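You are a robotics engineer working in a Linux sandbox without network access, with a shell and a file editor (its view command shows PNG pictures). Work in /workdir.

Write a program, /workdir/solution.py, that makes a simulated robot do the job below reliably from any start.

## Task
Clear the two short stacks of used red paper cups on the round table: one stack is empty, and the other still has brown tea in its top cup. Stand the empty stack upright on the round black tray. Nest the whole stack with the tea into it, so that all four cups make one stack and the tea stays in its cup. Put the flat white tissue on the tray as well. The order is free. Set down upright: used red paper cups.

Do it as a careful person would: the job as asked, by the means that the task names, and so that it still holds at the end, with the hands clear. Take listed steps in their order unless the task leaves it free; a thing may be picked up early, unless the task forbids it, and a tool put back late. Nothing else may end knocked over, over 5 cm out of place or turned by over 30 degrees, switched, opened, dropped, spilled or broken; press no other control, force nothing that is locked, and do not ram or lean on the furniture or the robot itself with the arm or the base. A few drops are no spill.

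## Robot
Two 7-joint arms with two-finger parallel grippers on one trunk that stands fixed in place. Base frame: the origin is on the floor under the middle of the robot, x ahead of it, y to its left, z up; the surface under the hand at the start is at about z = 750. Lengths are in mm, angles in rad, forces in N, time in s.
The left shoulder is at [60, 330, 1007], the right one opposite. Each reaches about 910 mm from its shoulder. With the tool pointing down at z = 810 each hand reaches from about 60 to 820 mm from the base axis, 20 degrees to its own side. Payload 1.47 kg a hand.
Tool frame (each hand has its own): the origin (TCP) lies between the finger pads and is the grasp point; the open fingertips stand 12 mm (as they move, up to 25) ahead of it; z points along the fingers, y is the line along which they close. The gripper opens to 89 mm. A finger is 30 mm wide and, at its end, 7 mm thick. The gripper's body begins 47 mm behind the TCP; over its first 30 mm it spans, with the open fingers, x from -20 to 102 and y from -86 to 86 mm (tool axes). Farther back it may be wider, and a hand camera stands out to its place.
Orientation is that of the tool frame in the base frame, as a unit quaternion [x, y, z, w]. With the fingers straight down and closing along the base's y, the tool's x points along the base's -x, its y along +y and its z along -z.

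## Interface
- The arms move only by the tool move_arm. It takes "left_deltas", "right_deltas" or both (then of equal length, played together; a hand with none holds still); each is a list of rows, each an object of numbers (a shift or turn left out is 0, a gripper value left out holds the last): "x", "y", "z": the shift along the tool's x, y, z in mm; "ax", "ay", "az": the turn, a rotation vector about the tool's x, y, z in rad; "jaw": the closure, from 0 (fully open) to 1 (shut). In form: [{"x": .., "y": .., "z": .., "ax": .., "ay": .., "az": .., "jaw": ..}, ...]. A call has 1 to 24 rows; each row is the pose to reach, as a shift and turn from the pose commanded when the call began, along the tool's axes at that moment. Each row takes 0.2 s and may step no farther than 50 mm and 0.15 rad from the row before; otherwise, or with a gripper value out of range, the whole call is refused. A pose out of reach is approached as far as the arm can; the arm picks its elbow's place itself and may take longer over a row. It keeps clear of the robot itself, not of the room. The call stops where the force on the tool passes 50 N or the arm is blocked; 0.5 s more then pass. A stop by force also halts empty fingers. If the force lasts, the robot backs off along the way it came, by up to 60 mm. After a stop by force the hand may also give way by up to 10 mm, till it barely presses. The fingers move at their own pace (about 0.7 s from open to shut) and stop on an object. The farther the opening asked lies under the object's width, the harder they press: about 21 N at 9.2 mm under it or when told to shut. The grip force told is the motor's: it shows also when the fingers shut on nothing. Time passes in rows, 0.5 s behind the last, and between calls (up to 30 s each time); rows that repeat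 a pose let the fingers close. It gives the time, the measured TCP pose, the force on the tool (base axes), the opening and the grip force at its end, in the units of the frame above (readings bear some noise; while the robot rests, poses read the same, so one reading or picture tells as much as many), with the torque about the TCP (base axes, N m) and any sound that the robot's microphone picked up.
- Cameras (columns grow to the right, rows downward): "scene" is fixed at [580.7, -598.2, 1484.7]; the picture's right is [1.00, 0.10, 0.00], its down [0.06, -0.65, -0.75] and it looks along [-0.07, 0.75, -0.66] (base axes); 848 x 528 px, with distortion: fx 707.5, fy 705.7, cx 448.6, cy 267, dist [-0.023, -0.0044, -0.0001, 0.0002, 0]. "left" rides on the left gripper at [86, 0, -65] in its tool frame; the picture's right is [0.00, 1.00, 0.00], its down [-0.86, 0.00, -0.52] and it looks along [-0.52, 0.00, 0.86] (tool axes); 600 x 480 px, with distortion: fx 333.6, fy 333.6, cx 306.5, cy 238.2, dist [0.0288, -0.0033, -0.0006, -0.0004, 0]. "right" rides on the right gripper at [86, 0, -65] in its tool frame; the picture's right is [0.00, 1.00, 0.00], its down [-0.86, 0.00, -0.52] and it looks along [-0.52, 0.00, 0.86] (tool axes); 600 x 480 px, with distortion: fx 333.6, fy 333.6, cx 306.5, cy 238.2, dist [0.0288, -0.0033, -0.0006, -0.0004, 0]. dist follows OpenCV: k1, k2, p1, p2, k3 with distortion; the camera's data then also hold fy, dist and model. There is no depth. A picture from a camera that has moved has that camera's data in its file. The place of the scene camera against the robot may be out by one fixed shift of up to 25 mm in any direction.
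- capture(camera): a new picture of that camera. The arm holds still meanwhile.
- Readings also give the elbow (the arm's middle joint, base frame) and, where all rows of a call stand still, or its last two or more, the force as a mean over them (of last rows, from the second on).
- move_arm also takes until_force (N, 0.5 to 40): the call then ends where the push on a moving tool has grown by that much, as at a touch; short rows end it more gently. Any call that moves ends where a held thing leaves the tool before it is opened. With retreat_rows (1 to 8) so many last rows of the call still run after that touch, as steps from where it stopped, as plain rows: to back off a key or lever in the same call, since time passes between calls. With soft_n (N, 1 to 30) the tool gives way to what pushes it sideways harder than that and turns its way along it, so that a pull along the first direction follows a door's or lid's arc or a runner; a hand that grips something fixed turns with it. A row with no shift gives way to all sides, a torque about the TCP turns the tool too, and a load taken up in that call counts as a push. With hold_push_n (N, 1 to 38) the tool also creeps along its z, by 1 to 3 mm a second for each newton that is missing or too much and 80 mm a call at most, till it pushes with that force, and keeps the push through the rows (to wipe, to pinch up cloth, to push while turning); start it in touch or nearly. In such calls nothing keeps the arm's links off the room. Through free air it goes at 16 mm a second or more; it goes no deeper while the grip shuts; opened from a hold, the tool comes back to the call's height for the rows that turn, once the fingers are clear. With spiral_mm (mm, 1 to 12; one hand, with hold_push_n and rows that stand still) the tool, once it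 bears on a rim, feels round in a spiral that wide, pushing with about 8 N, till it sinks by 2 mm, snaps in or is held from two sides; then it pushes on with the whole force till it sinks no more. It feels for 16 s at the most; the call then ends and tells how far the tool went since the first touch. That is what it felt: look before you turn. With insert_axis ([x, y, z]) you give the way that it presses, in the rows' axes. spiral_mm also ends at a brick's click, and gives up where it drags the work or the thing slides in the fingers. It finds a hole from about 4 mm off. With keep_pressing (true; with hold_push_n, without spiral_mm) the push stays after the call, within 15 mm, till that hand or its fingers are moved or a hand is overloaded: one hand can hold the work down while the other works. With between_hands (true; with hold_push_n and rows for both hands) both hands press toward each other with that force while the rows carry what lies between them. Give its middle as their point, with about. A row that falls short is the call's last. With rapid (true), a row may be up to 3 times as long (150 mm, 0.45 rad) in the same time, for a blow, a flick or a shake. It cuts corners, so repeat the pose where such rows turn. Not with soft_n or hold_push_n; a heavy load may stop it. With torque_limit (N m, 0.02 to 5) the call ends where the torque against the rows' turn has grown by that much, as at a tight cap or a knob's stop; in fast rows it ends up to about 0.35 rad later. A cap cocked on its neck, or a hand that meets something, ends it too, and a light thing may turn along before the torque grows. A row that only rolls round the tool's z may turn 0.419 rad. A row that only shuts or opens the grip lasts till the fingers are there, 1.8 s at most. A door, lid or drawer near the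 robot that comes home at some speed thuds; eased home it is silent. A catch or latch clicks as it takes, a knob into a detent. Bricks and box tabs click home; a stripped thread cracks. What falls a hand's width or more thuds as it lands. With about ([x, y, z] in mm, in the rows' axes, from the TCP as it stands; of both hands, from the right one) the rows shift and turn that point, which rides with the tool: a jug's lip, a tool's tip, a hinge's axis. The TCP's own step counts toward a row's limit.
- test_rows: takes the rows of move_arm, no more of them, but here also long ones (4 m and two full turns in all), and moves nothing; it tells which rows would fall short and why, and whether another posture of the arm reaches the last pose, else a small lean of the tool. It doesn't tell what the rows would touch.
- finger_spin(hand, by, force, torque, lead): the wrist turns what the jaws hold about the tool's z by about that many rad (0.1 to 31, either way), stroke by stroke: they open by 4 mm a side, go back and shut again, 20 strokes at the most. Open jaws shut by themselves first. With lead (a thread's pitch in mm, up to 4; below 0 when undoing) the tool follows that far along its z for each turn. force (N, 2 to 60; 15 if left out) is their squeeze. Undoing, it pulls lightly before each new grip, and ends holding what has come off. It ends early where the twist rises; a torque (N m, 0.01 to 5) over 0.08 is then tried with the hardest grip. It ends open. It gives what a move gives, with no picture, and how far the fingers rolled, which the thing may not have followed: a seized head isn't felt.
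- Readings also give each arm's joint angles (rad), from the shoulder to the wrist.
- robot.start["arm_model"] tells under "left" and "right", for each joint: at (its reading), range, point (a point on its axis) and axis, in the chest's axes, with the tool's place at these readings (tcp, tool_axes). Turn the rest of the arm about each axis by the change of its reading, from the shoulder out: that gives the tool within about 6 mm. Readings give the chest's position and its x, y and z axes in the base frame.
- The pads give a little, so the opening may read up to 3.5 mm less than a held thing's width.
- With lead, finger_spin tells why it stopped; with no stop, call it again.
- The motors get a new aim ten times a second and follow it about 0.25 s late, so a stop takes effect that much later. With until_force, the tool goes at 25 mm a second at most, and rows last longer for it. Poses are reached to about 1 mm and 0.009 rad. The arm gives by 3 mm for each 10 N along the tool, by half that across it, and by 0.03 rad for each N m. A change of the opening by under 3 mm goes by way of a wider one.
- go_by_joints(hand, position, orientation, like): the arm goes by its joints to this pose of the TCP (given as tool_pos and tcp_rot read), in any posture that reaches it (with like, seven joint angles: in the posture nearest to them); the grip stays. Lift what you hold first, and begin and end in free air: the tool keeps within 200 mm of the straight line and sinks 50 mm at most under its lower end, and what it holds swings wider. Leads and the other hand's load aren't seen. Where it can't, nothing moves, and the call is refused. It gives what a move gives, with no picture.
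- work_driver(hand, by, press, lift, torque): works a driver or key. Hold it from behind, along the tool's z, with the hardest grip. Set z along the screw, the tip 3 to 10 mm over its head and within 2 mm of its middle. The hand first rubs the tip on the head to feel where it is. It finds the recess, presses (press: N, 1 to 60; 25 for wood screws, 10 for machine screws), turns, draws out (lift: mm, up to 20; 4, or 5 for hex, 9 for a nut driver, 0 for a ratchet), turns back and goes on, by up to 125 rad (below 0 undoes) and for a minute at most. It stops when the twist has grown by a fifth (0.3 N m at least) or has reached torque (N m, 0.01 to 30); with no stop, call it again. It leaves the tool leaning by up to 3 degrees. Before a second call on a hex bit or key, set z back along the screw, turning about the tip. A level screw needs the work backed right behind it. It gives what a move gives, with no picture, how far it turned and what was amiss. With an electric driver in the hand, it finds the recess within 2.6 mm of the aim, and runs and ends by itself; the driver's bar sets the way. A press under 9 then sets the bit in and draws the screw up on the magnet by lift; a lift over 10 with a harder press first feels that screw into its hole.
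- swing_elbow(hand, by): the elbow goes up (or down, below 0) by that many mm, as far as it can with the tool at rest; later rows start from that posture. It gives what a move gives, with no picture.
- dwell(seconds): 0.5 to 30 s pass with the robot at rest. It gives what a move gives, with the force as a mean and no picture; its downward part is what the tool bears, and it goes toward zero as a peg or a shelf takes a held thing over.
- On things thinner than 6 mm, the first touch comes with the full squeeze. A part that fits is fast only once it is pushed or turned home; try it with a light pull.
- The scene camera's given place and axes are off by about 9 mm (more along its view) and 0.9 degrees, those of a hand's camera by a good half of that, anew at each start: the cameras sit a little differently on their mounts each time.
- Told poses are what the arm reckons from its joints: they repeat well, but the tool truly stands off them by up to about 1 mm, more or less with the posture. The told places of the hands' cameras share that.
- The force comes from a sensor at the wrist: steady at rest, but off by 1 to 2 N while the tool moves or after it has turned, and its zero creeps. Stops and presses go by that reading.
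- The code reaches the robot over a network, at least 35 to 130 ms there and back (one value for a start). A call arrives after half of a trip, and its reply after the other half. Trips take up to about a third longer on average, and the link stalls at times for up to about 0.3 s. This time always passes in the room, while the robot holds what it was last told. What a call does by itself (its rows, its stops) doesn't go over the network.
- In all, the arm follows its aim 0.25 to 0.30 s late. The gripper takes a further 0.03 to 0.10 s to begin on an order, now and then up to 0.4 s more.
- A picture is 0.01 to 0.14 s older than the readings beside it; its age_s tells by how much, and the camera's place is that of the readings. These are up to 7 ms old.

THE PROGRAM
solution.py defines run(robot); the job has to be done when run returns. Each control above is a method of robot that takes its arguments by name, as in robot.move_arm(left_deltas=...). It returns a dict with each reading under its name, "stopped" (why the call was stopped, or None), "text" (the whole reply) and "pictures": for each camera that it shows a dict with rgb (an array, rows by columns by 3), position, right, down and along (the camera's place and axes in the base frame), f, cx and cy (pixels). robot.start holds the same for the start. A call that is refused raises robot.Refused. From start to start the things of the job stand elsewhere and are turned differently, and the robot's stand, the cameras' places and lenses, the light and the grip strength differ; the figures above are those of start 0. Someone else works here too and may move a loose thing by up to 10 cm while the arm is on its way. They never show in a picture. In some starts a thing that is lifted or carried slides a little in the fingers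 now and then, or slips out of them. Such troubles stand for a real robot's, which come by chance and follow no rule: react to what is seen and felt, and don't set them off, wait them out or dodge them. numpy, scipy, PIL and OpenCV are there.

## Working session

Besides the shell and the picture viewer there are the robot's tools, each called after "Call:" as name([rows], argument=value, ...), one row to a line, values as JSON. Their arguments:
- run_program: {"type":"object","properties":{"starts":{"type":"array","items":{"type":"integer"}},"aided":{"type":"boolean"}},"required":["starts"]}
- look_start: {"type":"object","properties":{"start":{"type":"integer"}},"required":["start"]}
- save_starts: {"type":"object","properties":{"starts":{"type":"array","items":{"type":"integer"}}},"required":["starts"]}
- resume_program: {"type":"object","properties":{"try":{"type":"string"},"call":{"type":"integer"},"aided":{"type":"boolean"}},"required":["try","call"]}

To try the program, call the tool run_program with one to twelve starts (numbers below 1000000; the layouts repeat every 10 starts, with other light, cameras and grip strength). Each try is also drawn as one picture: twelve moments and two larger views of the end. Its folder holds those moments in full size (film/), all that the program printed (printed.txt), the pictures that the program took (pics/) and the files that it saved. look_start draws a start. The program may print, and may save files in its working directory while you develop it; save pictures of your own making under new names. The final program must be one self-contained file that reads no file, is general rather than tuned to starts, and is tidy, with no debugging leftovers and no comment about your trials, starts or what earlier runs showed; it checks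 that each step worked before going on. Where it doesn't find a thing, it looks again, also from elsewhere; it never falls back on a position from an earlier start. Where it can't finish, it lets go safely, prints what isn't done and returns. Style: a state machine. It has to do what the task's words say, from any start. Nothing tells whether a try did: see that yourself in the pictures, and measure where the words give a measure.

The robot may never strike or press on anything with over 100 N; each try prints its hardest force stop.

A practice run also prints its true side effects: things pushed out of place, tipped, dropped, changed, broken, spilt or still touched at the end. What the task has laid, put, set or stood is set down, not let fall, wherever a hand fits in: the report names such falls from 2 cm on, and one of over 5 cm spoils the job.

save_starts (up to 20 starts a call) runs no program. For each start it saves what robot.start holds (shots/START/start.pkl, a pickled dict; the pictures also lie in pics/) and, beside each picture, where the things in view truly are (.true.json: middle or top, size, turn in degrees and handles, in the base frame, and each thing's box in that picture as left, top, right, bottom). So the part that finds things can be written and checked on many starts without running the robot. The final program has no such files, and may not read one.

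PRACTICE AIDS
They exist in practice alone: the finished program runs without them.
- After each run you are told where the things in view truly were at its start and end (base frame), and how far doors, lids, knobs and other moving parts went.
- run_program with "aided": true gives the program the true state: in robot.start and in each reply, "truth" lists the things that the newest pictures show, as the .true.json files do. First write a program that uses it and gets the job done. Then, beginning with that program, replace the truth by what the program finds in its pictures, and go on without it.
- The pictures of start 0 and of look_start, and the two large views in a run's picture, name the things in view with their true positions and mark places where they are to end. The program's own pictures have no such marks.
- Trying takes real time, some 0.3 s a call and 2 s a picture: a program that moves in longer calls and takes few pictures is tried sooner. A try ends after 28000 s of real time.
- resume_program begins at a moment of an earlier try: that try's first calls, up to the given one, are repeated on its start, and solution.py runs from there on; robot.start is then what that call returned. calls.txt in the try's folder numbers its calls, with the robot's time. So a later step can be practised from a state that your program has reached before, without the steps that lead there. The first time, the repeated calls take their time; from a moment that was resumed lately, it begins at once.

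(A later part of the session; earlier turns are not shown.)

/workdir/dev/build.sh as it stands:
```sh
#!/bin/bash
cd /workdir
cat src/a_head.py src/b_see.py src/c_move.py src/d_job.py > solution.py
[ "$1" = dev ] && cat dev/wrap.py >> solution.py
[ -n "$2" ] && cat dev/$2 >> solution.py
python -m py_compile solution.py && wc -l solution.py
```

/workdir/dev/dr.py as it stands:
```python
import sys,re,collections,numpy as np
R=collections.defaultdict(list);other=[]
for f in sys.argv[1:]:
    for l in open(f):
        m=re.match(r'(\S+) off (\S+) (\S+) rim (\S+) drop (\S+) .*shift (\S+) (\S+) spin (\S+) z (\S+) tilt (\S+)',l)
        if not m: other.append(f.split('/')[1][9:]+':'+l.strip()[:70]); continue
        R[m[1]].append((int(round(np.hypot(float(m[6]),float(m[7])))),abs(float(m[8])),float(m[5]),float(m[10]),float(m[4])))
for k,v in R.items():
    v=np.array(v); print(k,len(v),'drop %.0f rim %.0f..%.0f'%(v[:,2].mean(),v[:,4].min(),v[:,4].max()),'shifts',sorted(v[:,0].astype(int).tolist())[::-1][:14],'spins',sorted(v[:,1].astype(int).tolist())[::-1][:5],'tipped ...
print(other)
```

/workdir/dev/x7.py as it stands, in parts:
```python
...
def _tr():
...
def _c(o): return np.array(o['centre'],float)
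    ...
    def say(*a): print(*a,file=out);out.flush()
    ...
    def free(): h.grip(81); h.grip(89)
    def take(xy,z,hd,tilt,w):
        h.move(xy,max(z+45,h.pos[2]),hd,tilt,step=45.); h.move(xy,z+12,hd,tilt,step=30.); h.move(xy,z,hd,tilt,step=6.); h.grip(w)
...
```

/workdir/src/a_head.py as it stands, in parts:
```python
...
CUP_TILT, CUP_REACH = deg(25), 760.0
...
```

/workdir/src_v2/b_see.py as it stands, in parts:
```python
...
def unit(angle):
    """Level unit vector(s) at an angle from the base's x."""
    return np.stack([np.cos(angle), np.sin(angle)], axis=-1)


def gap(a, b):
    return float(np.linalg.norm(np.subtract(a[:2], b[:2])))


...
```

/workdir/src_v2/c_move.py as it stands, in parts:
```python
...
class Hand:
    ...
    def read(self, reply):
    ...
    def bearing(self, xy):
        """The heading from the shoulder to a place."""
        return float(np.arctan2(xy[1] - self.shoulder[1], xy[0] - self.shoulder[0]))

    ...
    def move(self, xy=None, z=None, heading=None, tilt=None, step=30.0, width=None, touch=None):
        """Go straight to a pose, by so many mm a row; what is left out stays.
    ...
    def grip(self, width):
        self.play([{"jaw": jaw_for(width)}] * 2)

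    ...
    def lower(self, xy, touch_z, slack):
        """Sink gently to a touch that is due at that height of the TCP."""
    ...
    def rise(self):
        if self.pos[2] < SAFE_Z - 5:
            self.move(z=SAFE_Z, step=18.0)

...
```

Call:
run_program(starts=[502,503,504,506,507,509,512,513,514,516,517,519], aided=true)

```text
start 502: the program ran to its end; ended at 348 s after 215 calls; force stops 0; side effects: none; picture: runs/059_start502/film.png
truly, at the start (base frame, mm): used paper cup middle [420.0, -46.0, 804.0], turned 15.0 degrees; round tray middle [735.0, 112.0, 762.0], turned -167.0 degrees; used paper cup middle [413.0, 52.0, 804.0], turned 120.0 degrees; cup a top [420.0, -46.0, 764.0], turned -90.0 degrees; used tissue middle [365.0, 246.0, 750.0], its own corners [[270.0, 341.0, 750.0], [270.0, 151.0, 750.0], [460.0, 151.0, 750.0], [460.0, 341.0, 750.0]], 100% lying open; lipstick-stained paper cup middle [420.0, -46.0, 811.0], turned -90.0 degrees; paper cup of cold tea middle [413.0, 52.0, 811.0], turned -90.0 degrees
truly, at the end (base frame, mm): used paper cup middle [655.0, 59.0, 808.0], turned -37.0 degrees; round tray middle [735.0, 112.0, 762.0], turned -167.0 degrees; used paper cup middle [655.0, 59.0, 822.0], turned 87.0 degrees; cup a top [655.0, 60.0, 768.0], turned -141.0 degrees; used tissue middle [365.0, 246.0, 750.0], its own corners [[270.0, 341.0, 750.0], [270.0, 151.0, 750.0], [460.0, 151.0, 750.0], [460.0, 341.0, 750.0]], 100% lying open; paper cup of cold tea middle [655.0, 59.0, 829.0], turned -123.0 degrees; lipstick-stained paper cup middle [655.0, 60.0, 815.0], turned -141.0 degrees

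start 503: the program ran to its end; ended at 185 s after 129 calls; force stops 0; side effects: none; picture: runs/059_start503/film.png
truly, at the start (base frame, mm): used paper cup middle [420.0, -46.0, 804.0], turned 15.0 degrees; round tray middle [712.0, -4.0, 762.0], turned -113.0 degrees; used paper cup middle [413.0, 52.0, 804.0], turned 120.0 degrees; cup a top [420.0, -46.0, 764.0], turned -90.0 degrees; used tissue middle [365.0, 246.0, 750.0], its own corners [[270.0, 341.0, 750.0], [270.0, 151.0, 750.0], [460.0, 151.0, 750.0], [460.0, 341.0, 750.0]], 100% lying open; lipstick-stained paper cup middle [420.0, -46.0, 811.0], turned -90.0 degrees; paper cup of cold tea middle [413.0, 52.0, 811.0], turned -90.0 degrees
truly, at the end (base frame, mm): used paper cup middle [623.0, -39.0, 808.0], turned -47.0 degrees; round tray middle [712.0, -4.0, 762.0], turned -113.0 degrees; used paper cup middle [623.0, -39.0, 822.0], turned 88.0 degrees; cup a top [623.0, -39.0, 768.0], turned -152.0 degrees; used tissue middle [365.0, 246.0, 750.0], its own corners [[270.0, 341.0, 750.0], [270.0, 151.0, 750.0], [460.0, 151.0, 750.0], [460.0, 341.0, 750.0]], 100% lying open; paper cup of cold tea middle [624.0, -39.0, 829.0], turned -122.0 degrees; lipstick-stained paper cup middle [623.0, -39.0, 815.0], turned -152.0 degrees

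start 504: the program ran to its end; ended at 335 s after 216 calls; force stops 0; side effects: none; picture: runs/059_start504/film.png
truly, at the start (base frame, mm): used paper cup middle [420.0, -46.0, 804.0], turned 15.0 degrees; round tray middle [683.0, 32.0, 762.0], turned -175.0 degrees; used paper cup middle [413.0, 52.0, 804.0], turned 120.0 degrees; cup a top [420.0, -46.0, 764.0], turned -90.0 degrees; used tissue middle [365.0, 246.0, 750.0], its own corners [[270.0, 341.0, 750.0], [270.0, 151.0, 750.0], [460.0, 151.0, 750.0], [460.0, 341.0, 750.0]], 100% lying open; paper cup of cold tea middle [413.0, 52.0, 811.0], turned -90.0 degrees; lipstick-stained paper cup middle [420.0, -46.0, 811.0], turned -90.0 degrees
truly, at the end (base frame, mm): used paper cup middle [615.0, 10.0, 808.0], turned -21.0 degrees; round tray middle [683.0, 32.0, 762.0], turned -175.0 degrees; used paper cup middle [614.0, 10.0, 824.0], turned 156.0 degrees; cup a top [615.0, 10.0, 768.0], turned -97.0 degrees; used tissue middle [365.0, 246.0, 750.0], its own corners [[270.0, 341.0, 750.0], [270.0, 151.0, 750.0], [460.0, 151.0, 750.0], [460.0, 341.0, 750.0]], 100% lying open; paper cup of cold tea middle [616.0, 10.0, 831.0], turned -51.0 degrees; lipstick-stained paper cup middle [615.0, 10.0, 815.0], turned -97.0 degrees

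start 506: the program ran to its end; ended at 397 s after 263 calls; force stops 0; side effects: none; picture: runs/059_start506/film.png
truly, at the start (base frame, mm): used paper cup middle [420.0, -46.0, 804.0], turned 15.0 degrees; round tray middle [718.0, 67.0, 762.0], turned -102.0 degrees; used paper cup middle [413.0, 52.0, 804.0], turned 120.0 degrees; cup a top [420.0, -46.0, 764.0], turned -90.0 degrees; used tissue middle [365.0, 246.0, 750.0], its own corners [[270.0, 341.0, 750.0], [270.0, 151.0, 750.0], [460.0, 151.0, 750.0], [460.0, 341.0, 750.0]], 100% lying open; lipstick-stained paper cup middle [420.0, -46.0, 811.0], turned -90.0 degrees; paper cup of cold tea middle [413.0, 52.0, 811.0], turned -90.0 degrees
truly, at the end (base frame, mm): used paper cup middle [633.0, 23.0, 808.0], turned -31.0 degrees; round tray middle [718.0, 67.0, 762.0], turned -102.0 degrees; used paper cup middle [634.0, 22.0, 822.0], turned 117.0 degrees; cup a top [634.0, 23.0, 768.0], turned -136.0 degrees; used tissue middle [365.0, 246.0, 750.0], its own corners [[270.0, 341.0, 750.0], [270.0, 151.0, 750.0], [460.0, 151.0, 750.0], [460.0, 341.0, 750.0]], 100% lying open; paper cup of cold tea middle [634.0, 22.0, 829.0], turned -93.0 degrees; lipstick-stained paper cup middle [634.0, 23.0, 815.0], turned -136.0 degrees

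start 507: the program ran to its end; ended at 389 s after 251 calls; force stops 0; side effects: none; picture: runs/059_start507/film.png
truly, at the start (base frame, mm): used paper cup middle [420.0, -46.0, 804.0], turned 15.0 degrees; round tray middle [714.0, 111.0, 762.0], turned -70.0 degrees; used paper cup middle [413.0, 52.0, 804.0], turned 120.0 degrees; cup a top [420.0, -46.0, 764.0], turned -90.0 degrees; used tissue middle [365.0, 246.0, 750.0], its own corners [[270.0, 341.0, 750.0], [270.0, 151.0, 750.0], [460.0, 151.0, 750.0], [460.0, 341.0, 750.0]], 100% lying open; lipstick-stained paper cup middle [420.0, -46.0, 811.0], turned -90.0 degrees; paper cup of cold tea middle [413.0, 52.0, 811.0], turned -90.0 degrees
truly, at the end (base frame, mm): used paper cup middle [631.0, 55.0, 808.0], turned -50.0 degrees; round tray middle [714.0, 111.0, 762.0], turned -70.0 degrees; used paper cup middle [632.0, 56.0, 822.0], turned -21.0 degrees; cup a top [631.0, 56.0, 768.0], turned -156.0 degrees; used tissue middle [365.0, 246.0, 750.0], its own corners [[270.0, 341.0, 750.0], [270.0, 151.0, 750.0], [460.0, 151.0, 750.0], [460.0, 341.0, 750.0]], 100% lying open; paper cup of cold tea middle [632.0, 56.0, 831.0], turned -125.0 degrees; lipstick-stained paper cup middle [631.0, 56.0, 815.0], turned -156.0 degrees

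start 509: the program ran to its end; ended at 410 s after 271 calls; force stops 0; side effects: none; picture: runs/059_start509/film.png
truly, at the start (base frame, mm): used paper cup middle [420.0, -46.0, 804.0], turned 15.0 degrees; round tray middle [742.0, 54.0, 762.0], turned 175.0 degrees; used paper cup middle [413.0, 52.0, 804.0], turned 120.0 degrees; cup a top [420.0, -46.0, 764.0], turned -90.0 degrees; used tissue middle [365.0, 246.0, 750.0], its own corners [[270.0, 341.0, 750.0], [270.0, 151.0, 750.0], [460.0, 151.0, 750.0], [460.0, 341.0, 750.0]], 100% lying open; lipstick-stained paper cup middle [420.0, -46.0, 811.0], turned -90.0 degrees; paper cup of cold tea middle [413.0, 52.0, 811.0], turned -90.0 degrees
truly, at the end (base frame, mm): used paper cup middle [653.0, 9.0, 808.0], turned -37.0 degrees; round tray middle [742.0, 54.0, 762.0], turned 175.0 degrees; used paper cup middle [653.0, 9.0, 822.0], turned 112.0 degrees; cup a top [653.0, 9.0, 768.0], turned -142.0 degrees; used tissue middle [365.0, 246.0, 750.0], its own corners [[270.0, 341.0, 750.0], [270.0, 151.0, 750.0], [460.0, 151.0, 750.0], [460.0, 341.0, 750.0]], 100% lying open; paper cup of cold tea middle [653.0, 9.0, 829.0], turned -98.0 degrees; lipstick-stained paper cup middle [653.0, 9.0, 815.0], turned -142.0 degrees

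start 512: the program ran to its end; ended at 125 s after 86 calls; force stops 0; side effects: none; picture: runs/059_start512/film.png
truly, at the start (base frame, mm): used paper cup middle [420.0, -46.0, 804.0], turned 15.0 degrees; round tray middle [735.0, 112.0, 762.0], turned -167.0 degrees; used paper cup middle [413.0, 52.0, 804.0], turned 120.0 degrees; cup a top [420.0, -46.0, 764.0], turned -90.0 degrees; used tissue middle [365.0, 246.0, 750.0], its own corners [[270.0, 341.0, 750.0], [270.0, 151.0, 750.0], [460.0, 151.0, 750.0], [460.0, 341.0, 750.0]], 100% lying open; lipstick-stained paper cup middle [420.0, -46.0, 811.0], turned -90.0 degrees; paper cup of cold tea middle [413.0, 52.0, 811.0], turned -90.0 degrees
truly, at the end (base frame, mm): used paper cup middle [652.0, 60.0, 808.0], turned -47.0 degrees; round tray middle [735.0, 112.0, 762.0], turned -167.0 degrees; used paper cup middle [651.0, 60.0, 822.0], turned 102.0 degrees; cup a top [651.0, 60.0, 768.0], turned -151.0 degrees; used tissue middle [365.0, 246.0, 750.0], its own corners [[270.0, 341.0, 750.0], [270.0, 151.0, 750.0], [460.0, 151.0, 750.0], [460.0, 341.0, 750.0]], 100% lying open; paper cup of cold tea middle [651.0, 60.0, 829.0], turned -109.0 degrees; lipstick-stained paper cup middle [651.0, 60.0, 815.0], turned -151.0 degrees

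start 513: the program ran to its end; ended at 109 s after 65 calls; force stops 0; side effects: cup used1 is still touched; picture: runs/059_start513/film.png
truly, at the start (base frame, mm): used paper cup middle [420.0, -46.0, 804.0], turned 15.0 degrees; round tray middle [712.0, -4.0, 762.0], turned -113.0 degrees; used paper cup middle [413.0, 52.0, 804.0], turned 120.0 degrees; used tissue middle [365.0, 246.0, 750.0], its own corners [[270.0, 341.0, 750.0], [270.0, 151.0, 750.0], [460.0, 151.0, 750.0], [460.0, 341.0, 750.0]], 100% lying open; paper cup of cold tea middle [413.0, 52.0, 811.0], turned -90.0 degrees; lipstick-stained paper cup middle [420.0, -46.0, 811.0], turned -90.0 degrees
truly, at the end (base frame, mm): used paper cup middle [621.0, -51.0, 808.0], turned -43.0 degrees; round tray middle [712.0, -4.0, 762.0], turned -113.0 degrees; used paper cup middle [488.0, 94.0, 784.0], turned 172.0 degrees; cup a top [621.0, -51.0, 768.0], turned -148.0 degrees; used tissue middle [365.0, 246.0, 750.0], its own corners [[270.0, 341.0, 750.0], [270.0, 151.0, 750.0], [460.0, 151.0, 750.0], [460.0, 341.0, 750.0]], 100% lying open; paper cup of cold tea middle [413.0, 53.0, 949.0], turned -81.0 degrees; lipstick-stained paper cup middle [621.0, -51.0, 815.0], turned -148.0 degrees

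start 514: the program ran to its end; ended at 409 s after 293 calls; force stops 0; side effects: none; picture: runs/059_start514/film.png
truly, at the start (base frame, mm): used paper cup middle [420.0, -46.0, 804.0], turned 15.0 degrees; round tray middle [683.0, 32.0, 762.0], turned -175.0 degrees; used paper cup middle [413.0, 52.0, 804.0], turned 120.0 degrees; cup a top [420.0, -46.0, 764.0], turned -90.0 degrees; used tissue middle [365.0, 246.0, 750.0], its own corners [[270.0, 341.0, 750.0], [270.0, 151.0, 750.0], [460.0, 151.0, 750.0], [460.0, 341.0, 750.0]], 100% lying open; lipstick-stained paper cup middle [420.0, -46.0, 811.0], turned -90.0 degrees; paper cup of cold tea middle [413.0, 52.0, 811.0], turned -90.0 degrees
truly, at the end (base frame, mm): used paper cup middle [614.0, -26.0, 808.0], turned -46.0 degrees; round tray middle [683.0, 32.0, 762.0], turned -175.0 degrees; used paper cup middle [614.0, -26.0, 822.0], turned 119.0 degrees; cup a top [614.0, -26.0, 768.0], turned -151.0 degrees; used tissue middle [365.0, 246.0, 750.0], its own corners [[270.0, 341.0, 750.0], [270.0, 151.0, 750.0], [460.0, 151.0, 750.0], [460.0, 341.0, 750.0]], 100% lying open; paper cup of cold tea middle [615.0, -26.0, 829.0], turned -91.0 degrees; lipstick-stained paper cup middle [614.0, -26.0, 815.0], turned -151.0 degrees

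start 516: the program ran to its end; ended at 122 s after 87 calls; force stops 0; side effects: none; picture: runs/059_start516/film.png
truly, at the start (base frame, mm): used paper cup middle [420.0, -46.0, 804.0], turned 15.0 degrees; round tray middle [718.0, 67.0, 762.0], turned -102.0 degrees; used paper cup middle [413.0, 52.0, 804.0], turned 120.0 degrees; cup a top [420.0, -46.0, 764.0], turned -90.0 degrees; used tissue middle [365.0, 246.0, 750.0], its own corners [[270.0, 341.0, 750.0], [270.0, 151.0, 750.0], [460.0, 151.0, 750.0], [460.0, 341.0, 750.0]], 100% lying open; lipstick-stained paper cup middle [420.0, -46.0, 811.0], turned -90.0 degrees; paper cup of cold tea middle [413.0, 52.0, 811.0], turned -90.0 degrees
truly, at the end (base frame, mm): used paper cup middle [634.0, 25.0, 808.0], turned -37.0 degrees; round tray middle [718.0, 67.0, 762.0], turned -102.0 degrees; used paper cup middle [634.0, 25.0, 822.0], turned 112.0 degrees; cup a top [634.0, 25.0, 768.0], turned -143.0 degrees; used tissue middle [365.0, 246.0, 750.0], its own corners [[270.0, 341.0, 750.0], [270.0, 151.0, 750.0], [460.0, 151.0, 750.0], [460.0, 341.0, 750.0]], 100% lying open; paper cup of cold tea middle [634.0, 25.0, 829.0], turned -98.0 degrees; lipstick-stained paper cup middle [634.0, 25.0, 815.0], turned -143.0 degrees

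start 517: the program ran to its end; ended at 356 s after 231 calls; force stops 0; side effects: none; picture: runs/059_start517/film.png
truly, at the start (base frame, mm): used paper cup middle [420.0, -46.0, 804.0], turned 15.0 degrees; round tray middle [714.0, 111.0, 762.0], turned -70.0 degrees; used paper cup middle [413.0, 52.0, 804.0], turned 120.0 degrees; cup a top [420.0, -46.0, 764.0], turned -90.0 degrees; used tissue middle [365.0, 246.0, 750.0], its own corners [[270.0, 341.0, 750.0], [270.0, 151.0, 750.0], [460.0, 151.0, 750.0], [460.0, 341.0, 750.0]], 100% lying open; lipstick-stained paper cup middle [420.0, -46.0, 811.0], turned -90.0 degrees; paper cup of cold tea middle [413.0, 52.0, 811.0], turned -90.0 degrees
truly, at the end (base frame, mm): used paper cup middle [636.0, 59.0, 808.0], turned -36.0 degrees; round tray middle [714.0, 111.0, 762.0], turned -70.0 degrees; used paper cup middle [637.0, 59.0, 822.0], turned 91.0 degrees; cup a top [637.0, 59.0, 768.0], turned -141.0 degrees; used tissue middle [365.0, 246.0, 750.0], its own corners [[270.0, 341.0, 750.0], [270.0, 151.0, 750.0], [460.0, 151.0, 750.0], [460.0, 341.0, 750.0]], 100% lying open; paper cup of cold tea middle [637.0, 59.0, 829.0], turned -119.0 degrees; lipstick-stained paper cup middle [637.0, 59.0, 815.0], turned -141.0 degrees

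start 519: the program ran to its end; ended at 230 s after 143 calls; force stops 0; side effects: cup used1 is still touched; picture: runs/059_start519/film.png
truly, at the start (base frame, mm): used paper cup middle [420.0, -46.0, 804.0], turned 15.0 degrees; round tray middle [742.0, 54.0, 762.0], turned 175.0 degrees; used paper cup middle [413.0, 52.0, 804.0], turned 120.0 degrees; cup a top [420.0, -46.0, 764.0], turned -90.0 degrees; used tissue middle [365.0, 246.0, 750.0], its own corners [[270.0, 341.0, 750.0], [270.0, 151.0, 750.0], [460.0, 151.0, 750.0], [460.0, 341.0, 750.0]], 100% lying open; lipstick-stained paper cup middle [420.0, -46.0, 811.0], turned -90.0 degrees; paper cup of cold tea middle [413.0, 52.0, 811.0], turned -90.0 degrees
truly, at the end (base frame, mm): used paper cup middle [654.0, 6.0, 808.0], turned -42.0 degrees; round tray middle [742.0, 54.0, 762.0], turned 175.0 degrees; used paper cup middle [654.0, 6.0, 822.0], turned 120.0 degrees; used tissue middle [365.0, 246.0, 750.0], its own corners [[270.0, 341.0, 750.0], [270.0, 151.0, 750.0], [460.0, 151.0, 750.0], [460.0, 341.0, 750.0]], 100% lying open; paper cup of cold tea middle [414.0, 52.0, 949.0], turned -71.0 degrees; lipstick-stained paper cup middle [654.0, 6.0, 815.0], turned -147.0 degrees
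```

```bash
cd /workdir; python dev/dr.py runs/059_*/drill.txt
```

```text
tight 16 drop 20 rim 9..14 shifts [7, 4, 2, 1, 1, 1, 1, 1, 1, 1, 1, 1, 0, 0] spins [29, 5, 2, 0, 0] tipped 0
tight+pin 18 drop 19 rim 8..11 shifts [3, 1, 1, 1, 1, 1, 1, 1, 1, 1, 1, 1, 1, 1] spins [2, 1, 1, 1, 1] tipped 0
tight+short 17 drop 11 rim -0..4 shifts [2, 1, 1, 1, 1, 1, 1, 0, 0, 0, 0, 0, 0, 0] spins [1, 1, 1, 0, 0] tipped 0
light 15 drop 20 rim 10..12 shifts [30, 21, 1, 1, 1, 1, 1, 0, 0, 0, 0, 0, 0, 0] spins [44, 10, 3, 1, 1] tipped 0
['503:no unnest', '512:no unnest', '513:unnest lost', '514:no unnest', '516:no unnest', '519:unnest lost']
```

```bash
cd /workdir && cat > dev/x7a.py <<'EOF'
CYCLES,OFF=14,2.5
POL=[('short+pin',66,6,25,r_pin),('short',66,6,25,r_std),('short+pin',66,6,25,r_pin),('pin',66,13,25,r_pin)]
EOF
cat dev/x7.py dev/x7a.py > dev/x7_.py; dev/build.sh dev x7_.py
```

```text
1089 solution.py
```

Call:
run_program(starts=[500,502,504,506,507,509,514,517,520,522,677,10432], aided=true)

```text
start 500: the program ran to its end; ended at 71 s after 39 calls; force stops 0; side effects: cup used1 is still touched; picture: runs/060_start500/film.png
truly, at the start (base frame, mm): used paper cup middle [420.0, -46.0, 804.0], turned 15.0 degrees; round tray middle [753.0, 113.0, 762.0], turned -6.0 degrees; used paper cup middle [413.0, 52.0, 804.0], turned 120.0 degrees; cup a top [420.0, -46.0, 764.0], turned -90.0 degrees; used tissue middle [365.0, 246.0, 750.0], its own corners [[270.0, 341.0, 750.0], [270.0, 151.0, 750.0], [460.0, 151.0, 750.0], [460.0, 341.0, 750.0]], 100% lying open; lipstick-stained paper cup middle [420.0, -46.0, 811.0], turned -90.0 degrees; paper cup of cold tea middle [413.0, 52.0, 811.0], turned -90.0 degrees
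truly, at the end (base frame, mm): used paper cup middle [668.0, 60.0, 808.0], turned -38.0 degrees; round tray middle [753.0, 113.0, 762.0], turned -6.0 degrees; used paper cup middle [669.0, 59.0, 822.0], turned 107.0 degrees; cup a top [669.0, 59.0, 768.0], turned -143.0 degrees; used tissue middle [365.0, 246.0, 750.0], its own corners [[270.0, 341.0, 750.0], [270.0, 151.0, 750.0], [460.0, 151.0, 750.0], [460.0, 341.0, 750.0]], 100% lying open; paper cup of cold tea middle [415.0, 51.0, 948.0], turned -87.0 degrees; lipstick-stained paper cup middle [669.0, 59.0, 815.0], turned -143.0 degrees

start 502: the program ran to its end; ended at 245 s after 169 calls; force stops 0; side effects: none; picture: runs/060_start502/film.png
truly, at the start (base frame, mm): used paper cup middle [420.0, -46.0, 804.0], turned 15.0 degrees; round tray middle [735.0, 112.0, 762.0], turned -167.0 degrees; used paper cup middle [413.0, 52.0, 804.0], turned 120.0 degrees; cup a top [420.0, -46.0, 764.0], turned -90.0 degrees; used tissue middle [365.0, 246.0, 750.0], its own corners [[270.0, 341.0, 750.0], [270.0, 151.0, 750.0], [460.0, 151.0, 750.0], [460.0, 341.0, 750.0]], 100% lying open; lipstick-stained paper cup middle [420.0, -46.0, 811.0], turned -90.0 degrees; paper cup of cold tea middle [413.0, 52.0, 811.0], turned -90.0 degrees
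truly, at the end (base frame, mm): used paper cup middle [655.0, 58.0, 808.0], turned -46.0 degrees; round tray middle [735.0, 112.0, 762.0], turned -167.0 degrees; used paper cup middle [655.0, 58.0, 822.0], turned 89.0 degrees; cup a top [655.0, 58.0, 768.0], turned -151.0 degrees; used tissue middle [365.0, 246.0, 750.0], its own corners [[270.0, 341.0, 750.0], [270.0, 151.0, 750.0], [460.0, 151.0, 750.0], [460.0, 341.0, 750.0]], 100% lying open; paper cup of cold tea middle [655.0, 58.0, 829.0], turned -120.0 degrees; lipstick-stained paper cup middle [655.0, 58.0, 815.0], turned -151.0 degrees

start 504: the program ran to its end; ended at 289 s after 202 calls; force stops 0; side effects: none; picture: runs/060_start504/film.png
truly, at the start (base frame, mm): used paper cup middle [420.0, -46.0, 804.0], turned 15.0 degrees; round tray middle [683.0, 32.0, 762.0], turned -175.0 degrees; used paper cup middle [413.0, 52.0, 804.0], turned 120.0 degrees; cup a top [420.0, -46.0, 764.0], turned -90.0 degrees; used tissue middle [365.0, 246.0, 750.0], its own corners [[270.0, 341.0, 750.0], [270.0, 151.0, 750.0], [460.0, 151.0, 750.0], [460.0, 341.0, 750.0]], 100% lying open; paper cup of cold tea middle [413.0, 52.0, 811.0], turned -90.0 degrees; lipstick-stained paper cup middle [420.0, -46.0, 811.0], turned -90.0 degrees
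truly, at the end (base frame, mm): used paper cup middle [608.0, -11.0, 808.0], turned -73.0 degrees; round tray middle [683.0, 32.0, 762.0], turned -175.0 degrees; used paper cup middle [608.0, -11.0, 822.0], turned 63.0 degrees; cup a top [608.0, -11.0, 768.0], turned -177.0 degrees; used tissue middle [365.0, 246.0, 750.0], its own corners [[270.0, 341.0, 750.0], [270.0, 151.0, 750.0], [460.0, 151.0, 750.0], [460.0, 341.0, 750.0]], 100% lying open; paper cup of cold tea middle [608.0, -11.0, 829.0], turned -116.0 degrees; lipstick-stained paper cup middle [608.0, -11.0, 815.0], turned -177.0 degrees

start 506: the program ran to its end; ended at 510 s after 360 calls; force stops 0; side effects: none; picture: runs/060_start506/film.png
truly, at the start (base frame, mm): used paper cup middle [420.0, -46.0, 804.0], turned 15.0 degrees; round tray middle [718.0, 67.0, 762.0], turned -102.0 degrees; used paper cup middle [413.0, 52.0, 804.0], turned 120.0 degrees; cup a top [420.0, -46.0, 764.0], turned -90.0 degrees; used tissue middle [365.0, 246.0, 750.0], its own corners [[270.0, 341.0, 750.0], [270.0, 151.0, 750.0], [460.0, 151.0, 750.0], [460.0, 341.0, 750.0]], 100% lying open; lipstick-stained paper cup middle [420.0, -46.0, 811.0], turned -90.0 degrees; paper cup of cold tea middle [413.0, 52.0, 811.0], turned -90.0 degrees
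truly, at the end (base frame, mm): used paper cup middle [640.0, 3.0, 808.0], turned -41.0 degrees; round tray middle [718.0, 67.0, 762.0], turned -102.0 degrees; used paper cup middle [640.0, 3.0, 822.0], turned 110.0 degrees; cup a top [640.0, 3.0, 768.0], turned -146.0 degrees; used tissue middle [365.0, 246.0, 750.0], its own corners [[270.0, 341.0, 750.0], [270.0, 151.0, 750.0], [460.0, 151.0, 750.0], [460.0, 341.0, 750.0]], 100% lying open; paper cup of cold tea middle [640.0, 3.0, 829.0], turned -100.0 degrees; lipstick-stained paper cup middle [640.0, 3.0, 815.0], turned -146.0 degrees

start 507: the program crashed; ended at 96 s after 66 calls; force stops 0; side effects: cup l is still touched; cup used1 is still touched; picture: runs/060_start507/film.png
truly, at the start (base frame, mm): used paper cup middle [420.0, -46.0, 804.0], turned 15.0 degrees; round tray middle [714.0, 111.0, 762.0], turned -70.0 degrees; used paper cup middle [413.0, 52.0, 804.0], turned 120.0 degrees; cup a top [420.0, -46.0, 764.0], turned -90.0 degrees; used tissue middle [365.0, 246.0, 750.0], its own corners [[270.0, 341.0, 750.0], [270.0, 151.0, 750.0], [460.0, 151.0, 750.0], [460.0, 341.0, 750.0]], 100% lying open; lipstick-stained paper cup middle [420.0, -46.0, 811.0], turned -90.0 degrees; paper cup of cold tea middle [413.0, 52.0, 811.0], turned -90.0 degrees
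truly, at the end (base frame, mm): used paper cup middle [632.0, 57.0, 808.0], turned -37.0 degrees; round tray middle [714.0, 111.0, 762.0], turned -70.0 degrees; used paper cup middle [633.0, 58.0, 823.0], turned 97.0 degrees; cup a top [633.0, 56.0, 769.0], turned -142.0 degrees; used tissue middle [365.0, 246.0, 750.0], its own corners [[270.0, 341.0, 750.0], [270.0, 151.0, 750.0], [460.0, 151.0, 750.0], [460.0, 341.0, 750.0]], 100% lying open; paper cup of cold tea middle [634.0, 55.0, 830.0], turned -110.0 degrees; lipstick-stained paper cup middle [632.0, 57.0, 816.0], turned -142.0 degrees
Traceback (most recent call last):
  File "solution.py", line 1069, in run
    take(p,z,hd,tl,68); h.move(p,z+7,step=3.5)
                        ~~~~~~^^^^^^^^^^^^^^^^
  File "solution.py", line 440, in move
    if self.play(rows, **options):
       ~~~~~~~~~^^^^^^^^^^^^^^^^^
  File "solution.py", line 419, in play
    raise Setback(stopped)
<run_path>.Setback: stopped in row 1 (right hand): the held thing left the tool; the commanded pose is now the measured one

start 509: the program ran to its end; ended at 109 s after 65 calls; force stops 0; side effects: cup used1 is still touched; picture: runs/060_start509/film.png
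truly, at the start (base frame, mm): used paper cup middle [420.0, -46.0, 804.0], turned 15.0 degrees; round tray middle [742.0, 54.0, 762.0], turned 175.0 degrees; used paper cup middle [413.0, 52.0, 804.0], turned 120.0 degrees; cup a top [420.0, -46.0, 764.0], turned -90.0 degrees; used tissue middle [365.0, 246.0, 750.0], its own corners [[270.0, 341.0, 750.0], [270.0, 151.0, 750.0], [460.0, 151.0, 750.0], [460.0, 341.0, 750.0]], 100% lying open; lipstick-stained paper cup middle [420.0, -46.0, 811.0], turned -90.0 degrees; paper cup of cold tea middle [413.0, 52.0, 811.0], turned -90.0 degrees
truly, at the end (base frame, mm): used paper cup middle [656.0, 8.0, 808.0], turned -40.0 degrees; round tray middle [742.0, 54.0, 762.0], turned 175.0 degrees; used paper cup middle [580.0, -3.0, 828.0], turned 128.0 degrees; cup a top [656.0, 8.0, 768.0], turned -145.0 degrees; used tissue middle [365.0, 246.0, 750.0], its own corners [[270.0, 341.0, 750.0], [270.0, 151.0, 750.0], [460.0, 151.0, 750.0], [460.0, 341.0, 750.0]], 100% lying open; paper cup of cold tea middle [418.0, 53.0, 946.0], turned -96.0 degrees; lipstick-stained paper cup middle [656.0, 8.0, 815.0], turned -145.0 degrees

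start 514: the program ran to its end; ended at 602 s after 421 calls; force stops 0; side effects: none; picture: runs/060_start514/film.png
truly, at the start (base frame, mm): used paper cup middle [420.0, -46.0, 804.0], turned 15.0 degrees; round tray middle [683.0, 32.0, 762.0], turned -175.0 degrees; used paper cup middle [413.0, 52.0, 804.0], turned 120.0 degrees; cup a top [420.0, -46.0, 764.0], turned -90.0 degrees; used tissue middle [365.0, 246.0, 750.0], its own corners [[270.0, 341.0, 750.0], [270.0, 151.0, 750.0], [460.0, 151.0, 750.0], [460.0, 341.0, 750.0]], 100% lying open; lipstick-stained paper cup middle [420.0, -46.0, 811.0], turned -90.0 degrees; paper cup of cold tea middle [413.0, 52.0, 811.0], turned -90.0 degrees
truly, at the end (base frame, mm): used paper cup middle [620.0, -27.0, 808.0], turned -41.0 degrees; round tray middle [683.0, 32.0, 762.0], turned -175.0 degrees; used paper cup middle [620.0, -26.0, 822.0], turned 109.0 degrees; cup a top [620.0, -27.0, 768.0], turned -146.0 degrees; used tissue middle [365.0, 246.0, 750.0], its own corners [[270.0, 341.0, 750.0], [270.0, 151.0, 750.0], [460.0, 151.0, 750.0], [460.0, 341.0, 750.0]], 100% lying open; paper cup of cold tea middle [620.0, -26.0, 829.0], turned -101.0 degrees; lipstick-stained paper cup middle [620.0, -27.0, 815.0], turned -146.0 degrees

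start 517: the program ran to its end; ended at 119 s after 87 calls; force stops 0; side effects: none; picture: runs/060_start517/film.png
truly, at the start (base frame, mm): used paper cup middle [420.0, -46.0, 804.0], turned 15.0 degrees; round tray middle [714.0, 111.0, 762.0], turned -70.0 degrees; used paper cup middle [413.0, 52.0, 804.0], turned 120.0 degrees; cup a top [420.0, -46.0, 764.0], turned -90.0 degrees; used tissue middle [365.0, 246.0, 750.0], its own corners [[270.0, 341.0, 750.0], [270.0, 151.0, 750.0], [460.0, 151.0, 750.0], [460.0, 341.0, 750.0]], 100% lying open; lipstick-stained paper cup middle [420.0, -46.0, 811.0], turned -90.0 degrees; paper cup of cold tea middle [413.0, 52.0, 811.0], turned -90.0 degrees
truly, at the end (base frame, mm): used paper cup middle [627.0, 67.0, 808.0], turned -39.0 degrees; round tray middle [714.0, 111.0, 762.0], turned -70.0 degrees; used paper cup middle [627.0, 67.0, 822.0], turned 97.0 degrees; cup a top [627.0, 67.0, 768.0], turned -144.0 degrees; used tissue middle [365.0, 246.0, 750.0], its own corners [[270.0, 341.0, 750.0], [270.0, 151.0, 750.0], [460.0, 151.0, 750.0], [460.0, 341.0, 750.0]], 100% lying open; paper cup of cold tea middle [627.0, 67.0, 829.0], turned -113.0 degrees; lipstick-stained paper cup middle [627.0, 67.0, 815.0], turned -144.0 degrees

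start 520: the program ran to its end; ended at 353 s after 233 calls; force stops 0; side effects: none; picture: runs/060_start520/film.png
truly, at the start (base frame, mm): used paper cup middle [420.0, -46.0, 804.0], turned 15.0 degrees; round tray middle [753.0, 113.0, 762.0], turned -6.0 degrees; used paper cup middle [413.0, 52.0, 804.0], turned 120.0 degrees; cup a top [420.0, -46.0, 764.0], turned -90.0 degrees; used tissue middle [365.0, 246.0, 750.0], its own corners [[270.0, 341.0, 750.0], [270.0, 151.0, 750.0], [460.0, 151.0, 750.0], [460.0, 341.0, 750.0]], 100% lying open; paper cup of cold tea middle [413.0, 52.0, 811.0], turned -90.0 degrees; lipstick-stained paper cup middle [420.0, -46.0, 811.0], turned -90.0 degrees
truly, at the end (base frame, mm): used paper cup middle [657.0, 90.0, 808.0], turned -38.0 degrees; round tray middle [753.0, 113.0, 762.0], turned -6.0 degrees; used paper cup middle [657.0, 90.0, 822.0], turned 97.0 degrees; cup a top [657.0, 90.0, 768.0], turned -143.0 degrees; used tissue middle [365.0, 246.0, 750.0], its own corners [[270.0, 341.0, 750.0], [270.0, 151.0, 750.0], [460.0, 151.0, 750.0], [460.0, 341.0, 750.0]], 100% lying open; paper cup of cold tea middle [657.0, 90.0, 829.0], turned -113.0 degrees; lipstick-stained paper cup middle [657.0, 90.0, 815.0], turned -143.0 degrees

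start 522: the program ran to its end; ended at 615 s after 405 calls; force stops 0; side effects: cup a was pushed out of place; cup l is still touched; cup a is still touched; cup used1 is still touched; picture: runs/060_start522/film.png
truly, at the start (base frame, mm): used paper cup middle [420.0, -46.0, 804.0], turned 15.0 degrees; round tray middle [735.0, 112.0, 762.0], turned -167.0 degrees; used paper cup middle [413.0, 52.0, 804.0], turned 120.0 degrees; cup a top [420.0, -46.0, 764.0], turned -90.0 degrees; used tissue middle [365.0, 246.0, 750.0], its own corners [[270.0, 341.0, 750.0], [270.0, 151.0, 750.0], [460.0, 151.0, 750.0], [460.0, 341.0, 750.0]], 100% lying open; lipstick-stained paper cup middle [420.0, -46.0, 811.0], turned -90.0 degrees; paper cup of cold tea middle [413.0, 52.0, 811.0], turned -90.0 degrees
truly, at the end (base frame, mm): used paper cup middle [673.0, 2.0, 811.0], turned -96.0 degrees; round tray middle [735.0, 112.0, 762.0], turned -167.0 degrees; used paper cup middle [661.0, 26.0, 900.0], turned 106.0 degrees; cup a top [673.0, 0.0, 838.0], turned -180.0 degrees; used tissue middle [365.0, 246.0, 750.0], its own corners [[270.0, 341.0, 750.0], [270.0, 151.0, 750.0], [460.0, 151.0, 750.0], [460.0, 341.0, 750.0]], 100% lying open; paper cup of cold tea middle [660.0, 29.0, 906.0], turned -106.0 degrees; lipstick-stained paper cup middle [665.0, 18.0, 881.0], turned -180.0 degrees

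start 677: the program ran to its end; ended at 211 s after 141 calls; force stops 0; side effects: none; picture: runs/060_start677/film.png
truly, at the start (base frame, mm): used paper cup middle [420.0, -46.0, 804.0], turned 15.0 degrees; round tray middle [714.0, 111.0, 762.0], turned -70.0 degrees; used paper cup middle [413.0, 52.0, 804.0], turned 120.0 degrees; cup a top [420.0, -46.0, 764.0], turned -90.0 degrees; used tissue middle [365.0, 246.0, 750.0], its own corners [[270.0, 341.0, 750.0], [270.0, 151.0, 750.0], [460.0, 151.0, 750.0], [460.0, 341.0, 750.0]], 100% lying open; lipstick-stained paper cup middle [420.0, -46.0, 811.0], turned -90.0 degrees; paper cup of cold tea middle [413.0, 52.0, 811.0], turned -90.0 degrees
truly, at the end (base frame, mm): used paper cup middle [633.0, 55.0, 808.0], turned -35.0 degrees; round tray middle [714.0, 111.0, 762.0], turned -70.0 degrees; used paper cup middle [632.0, 55.0, 822.0], turned 101.0 degrees; cup a top [632.0, 55.0, 768.0], turned -139.0 degrees; used tissue middle [365.0, 246.0, 750.0], its own corners [[270.0, 341.0, 750.0], [270.0, 151.0, 750.0], [460.0, 151.0, 750.0], [460.0, 341.0, 750.0]], 100% lying open; paper cup of cold tea middle [632.0, 55.0, 829.0], turned -108.0 degrees; lipstick-stained paper cup middle [632.0, 55.0, 815.0], turned -139.0 degrees

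start 10432: the program ran to its end; ended at 187 s after 113 calls; force stops 0; side effects: cup r tipped; cup a tipped; cup used1 tipped; spilled 70 ml or g; cup a was pushed out of place; something was spilt; picture: runs/060_start10432/film.png
truly, at the start (base frame, mm): used paper cup middle [420.0, -46.0, 804.0], turned 15.0 degrees; round tray middle [735.0, 112.0, 762.0], turned -167.0 degrees; used paper cup middle [413.0, 52.0, 804.0], turned 120.0 degrees; cup a top [420.0, -46.0, 764.0], turned -90.0 degrees; used tissue middle [365.0, 246.0, 750.0], its own corners [[270.0, 341.0, 750.0], [270.0, 151.0, 750.0], [460.0, 151.0, 750.0], [460.0, 341.0, 750.0]], 100% lying open; lipstick-stained paper cup middle [420.0, -46.0, 811.0], turned -90.0 degrees; paper cup of cold tea middle [413.0, 52.0, 811.0], turned -90.0 degrees
truly, at the end (base frame, mm): used paper cup middle [-108.0, 946.0, 35.0], turned 48.0 degrees; round tray middle [735.0, 112.0, 762.0], turned -167.0 degrees; used paper cup middle [-50.0, 879.0, 39.0], turned 36.0 degrees; used tissue middle [365.0, 246.0, 750.0], its own corners [[270.0, 341.0, 750.0], [270.0, 151.0, 750.0], [460.0, 151.0, 750.0], [460.0, 341.0, 750.0]], 100% lying open
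```

```bash
cd /workdir; python dev/dr.py runs/060_*/drill.txt
```

```text
short+pin 29 drop 12 rim 2..5 shifts [10, 2, 2, 2, 1, 1, 1, 1, 1, 1, 1, 1, 1, 1] spins [5, 3, 1, 1, 1] tipped 0
short 15 drop 12 rim -2..4 shifts [1, 1, 1, 1, 1, 1, 1, 1, 0, 0, 0, 0, 0, 0] spins [2, 1, 0, 0, 0] tipped 0
pin 14 drop 19 rim 10..11 shifts [1080, 32, 1, 1, 1, 1, 1, 1, 1, 1, 0, 0, 0, 0] spins [142, 23, 3, 1, 1] tipped 2
['500:unnest lost', '502:no unnest', '504:no unnest', '506:no unnest', '509:unnest lost', '514:no unnest', '517:no unnest', '520:no unnest', '677:no unnest']
```

```bash
cd /workdir && python - <<'EOF'
s=open('dev/x7.py').read()
head=s[:s.index("    k0=int(")]
body='''    tea,emp,_,_=_tr(); xy=_c(tea)[:2]; b=_c(emp)[:2]; hd=h.bearing(b)
    take(xy,861,h.bearing(xy),CUP_TILT,66); h.move(z=1000,step=15.); h.move(b,None,hd,CUP_TILT,step=20.)
    tea,_,_,_=_tr(); h.lower(b-(_c(tea)[:2]-h.pos[:2]),869+23,9); free()
    dz=0.
    for k,lift in enumerate(LIFTS):
        try:
            tea,emp,_,_=_tr(); p=_c(emp)[:2]; hd=h.bearing(p)+rng.uniform(-.1,.1); z=883+21.7-14+dz
            if gap(p,h.shoulder)>770 or tea.get('tilt',0)>10: say('ended',k); break
            if gap(p,h.pos)>3.5: h.move(z=930,step=15.); h.move(p,930,hd,CUP_TILT)
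            h.move(p,z,hd,CUP_TILT,step=10.); h.grip(66)
            off=rng.uniform(-1,1,2)*(1.2,0.7); h.move(p+off[0]*unit(hd)+off[1]*unit(hd+np.pi/2),z+lift+2,step=6.)
            tea,emp,_,lows=_tr(); b0,a0=_c(emp),emp['yaw']; drop=_c(tea)[2]-829.5; low=max(_c(o)[2] for o in lows)
            n=3 if b0[2]>817.5 else 2 if low>822+drop-3 else 1
            dz+={1:-1.,2:0.,3:1.}[n]
            free(); tea,emp,_,_=_tr(); e=(_c(emp)-b0)[:2]
            say('n%dh%02d'%(n,lift),'off %.1f %.1f rim 0 drop %.0f | shift %.0f %.0f spin %s z %.0f tilt %s'%(*off,drop,e@unit(hd),e@unit(hd+np.pi/2),round((emp['yaw']-a0+180)%360-180),_c(tea)[2],tea.get('tilt')))
        except Setback as e: say('setback',str(e)[30:60]); h.grip(89)
    h.rise()
LIFTS=[6,9,12]*18+[20]*14
'''
open('dev/x10.py','w').write(head+body)
EOF
sed -i 's/for k,v in R.items():/for k,v in sorted(R.items()):/' dev/dr.py; dev/build.sh dev x10.py
```

```text
1065 solution.py
```

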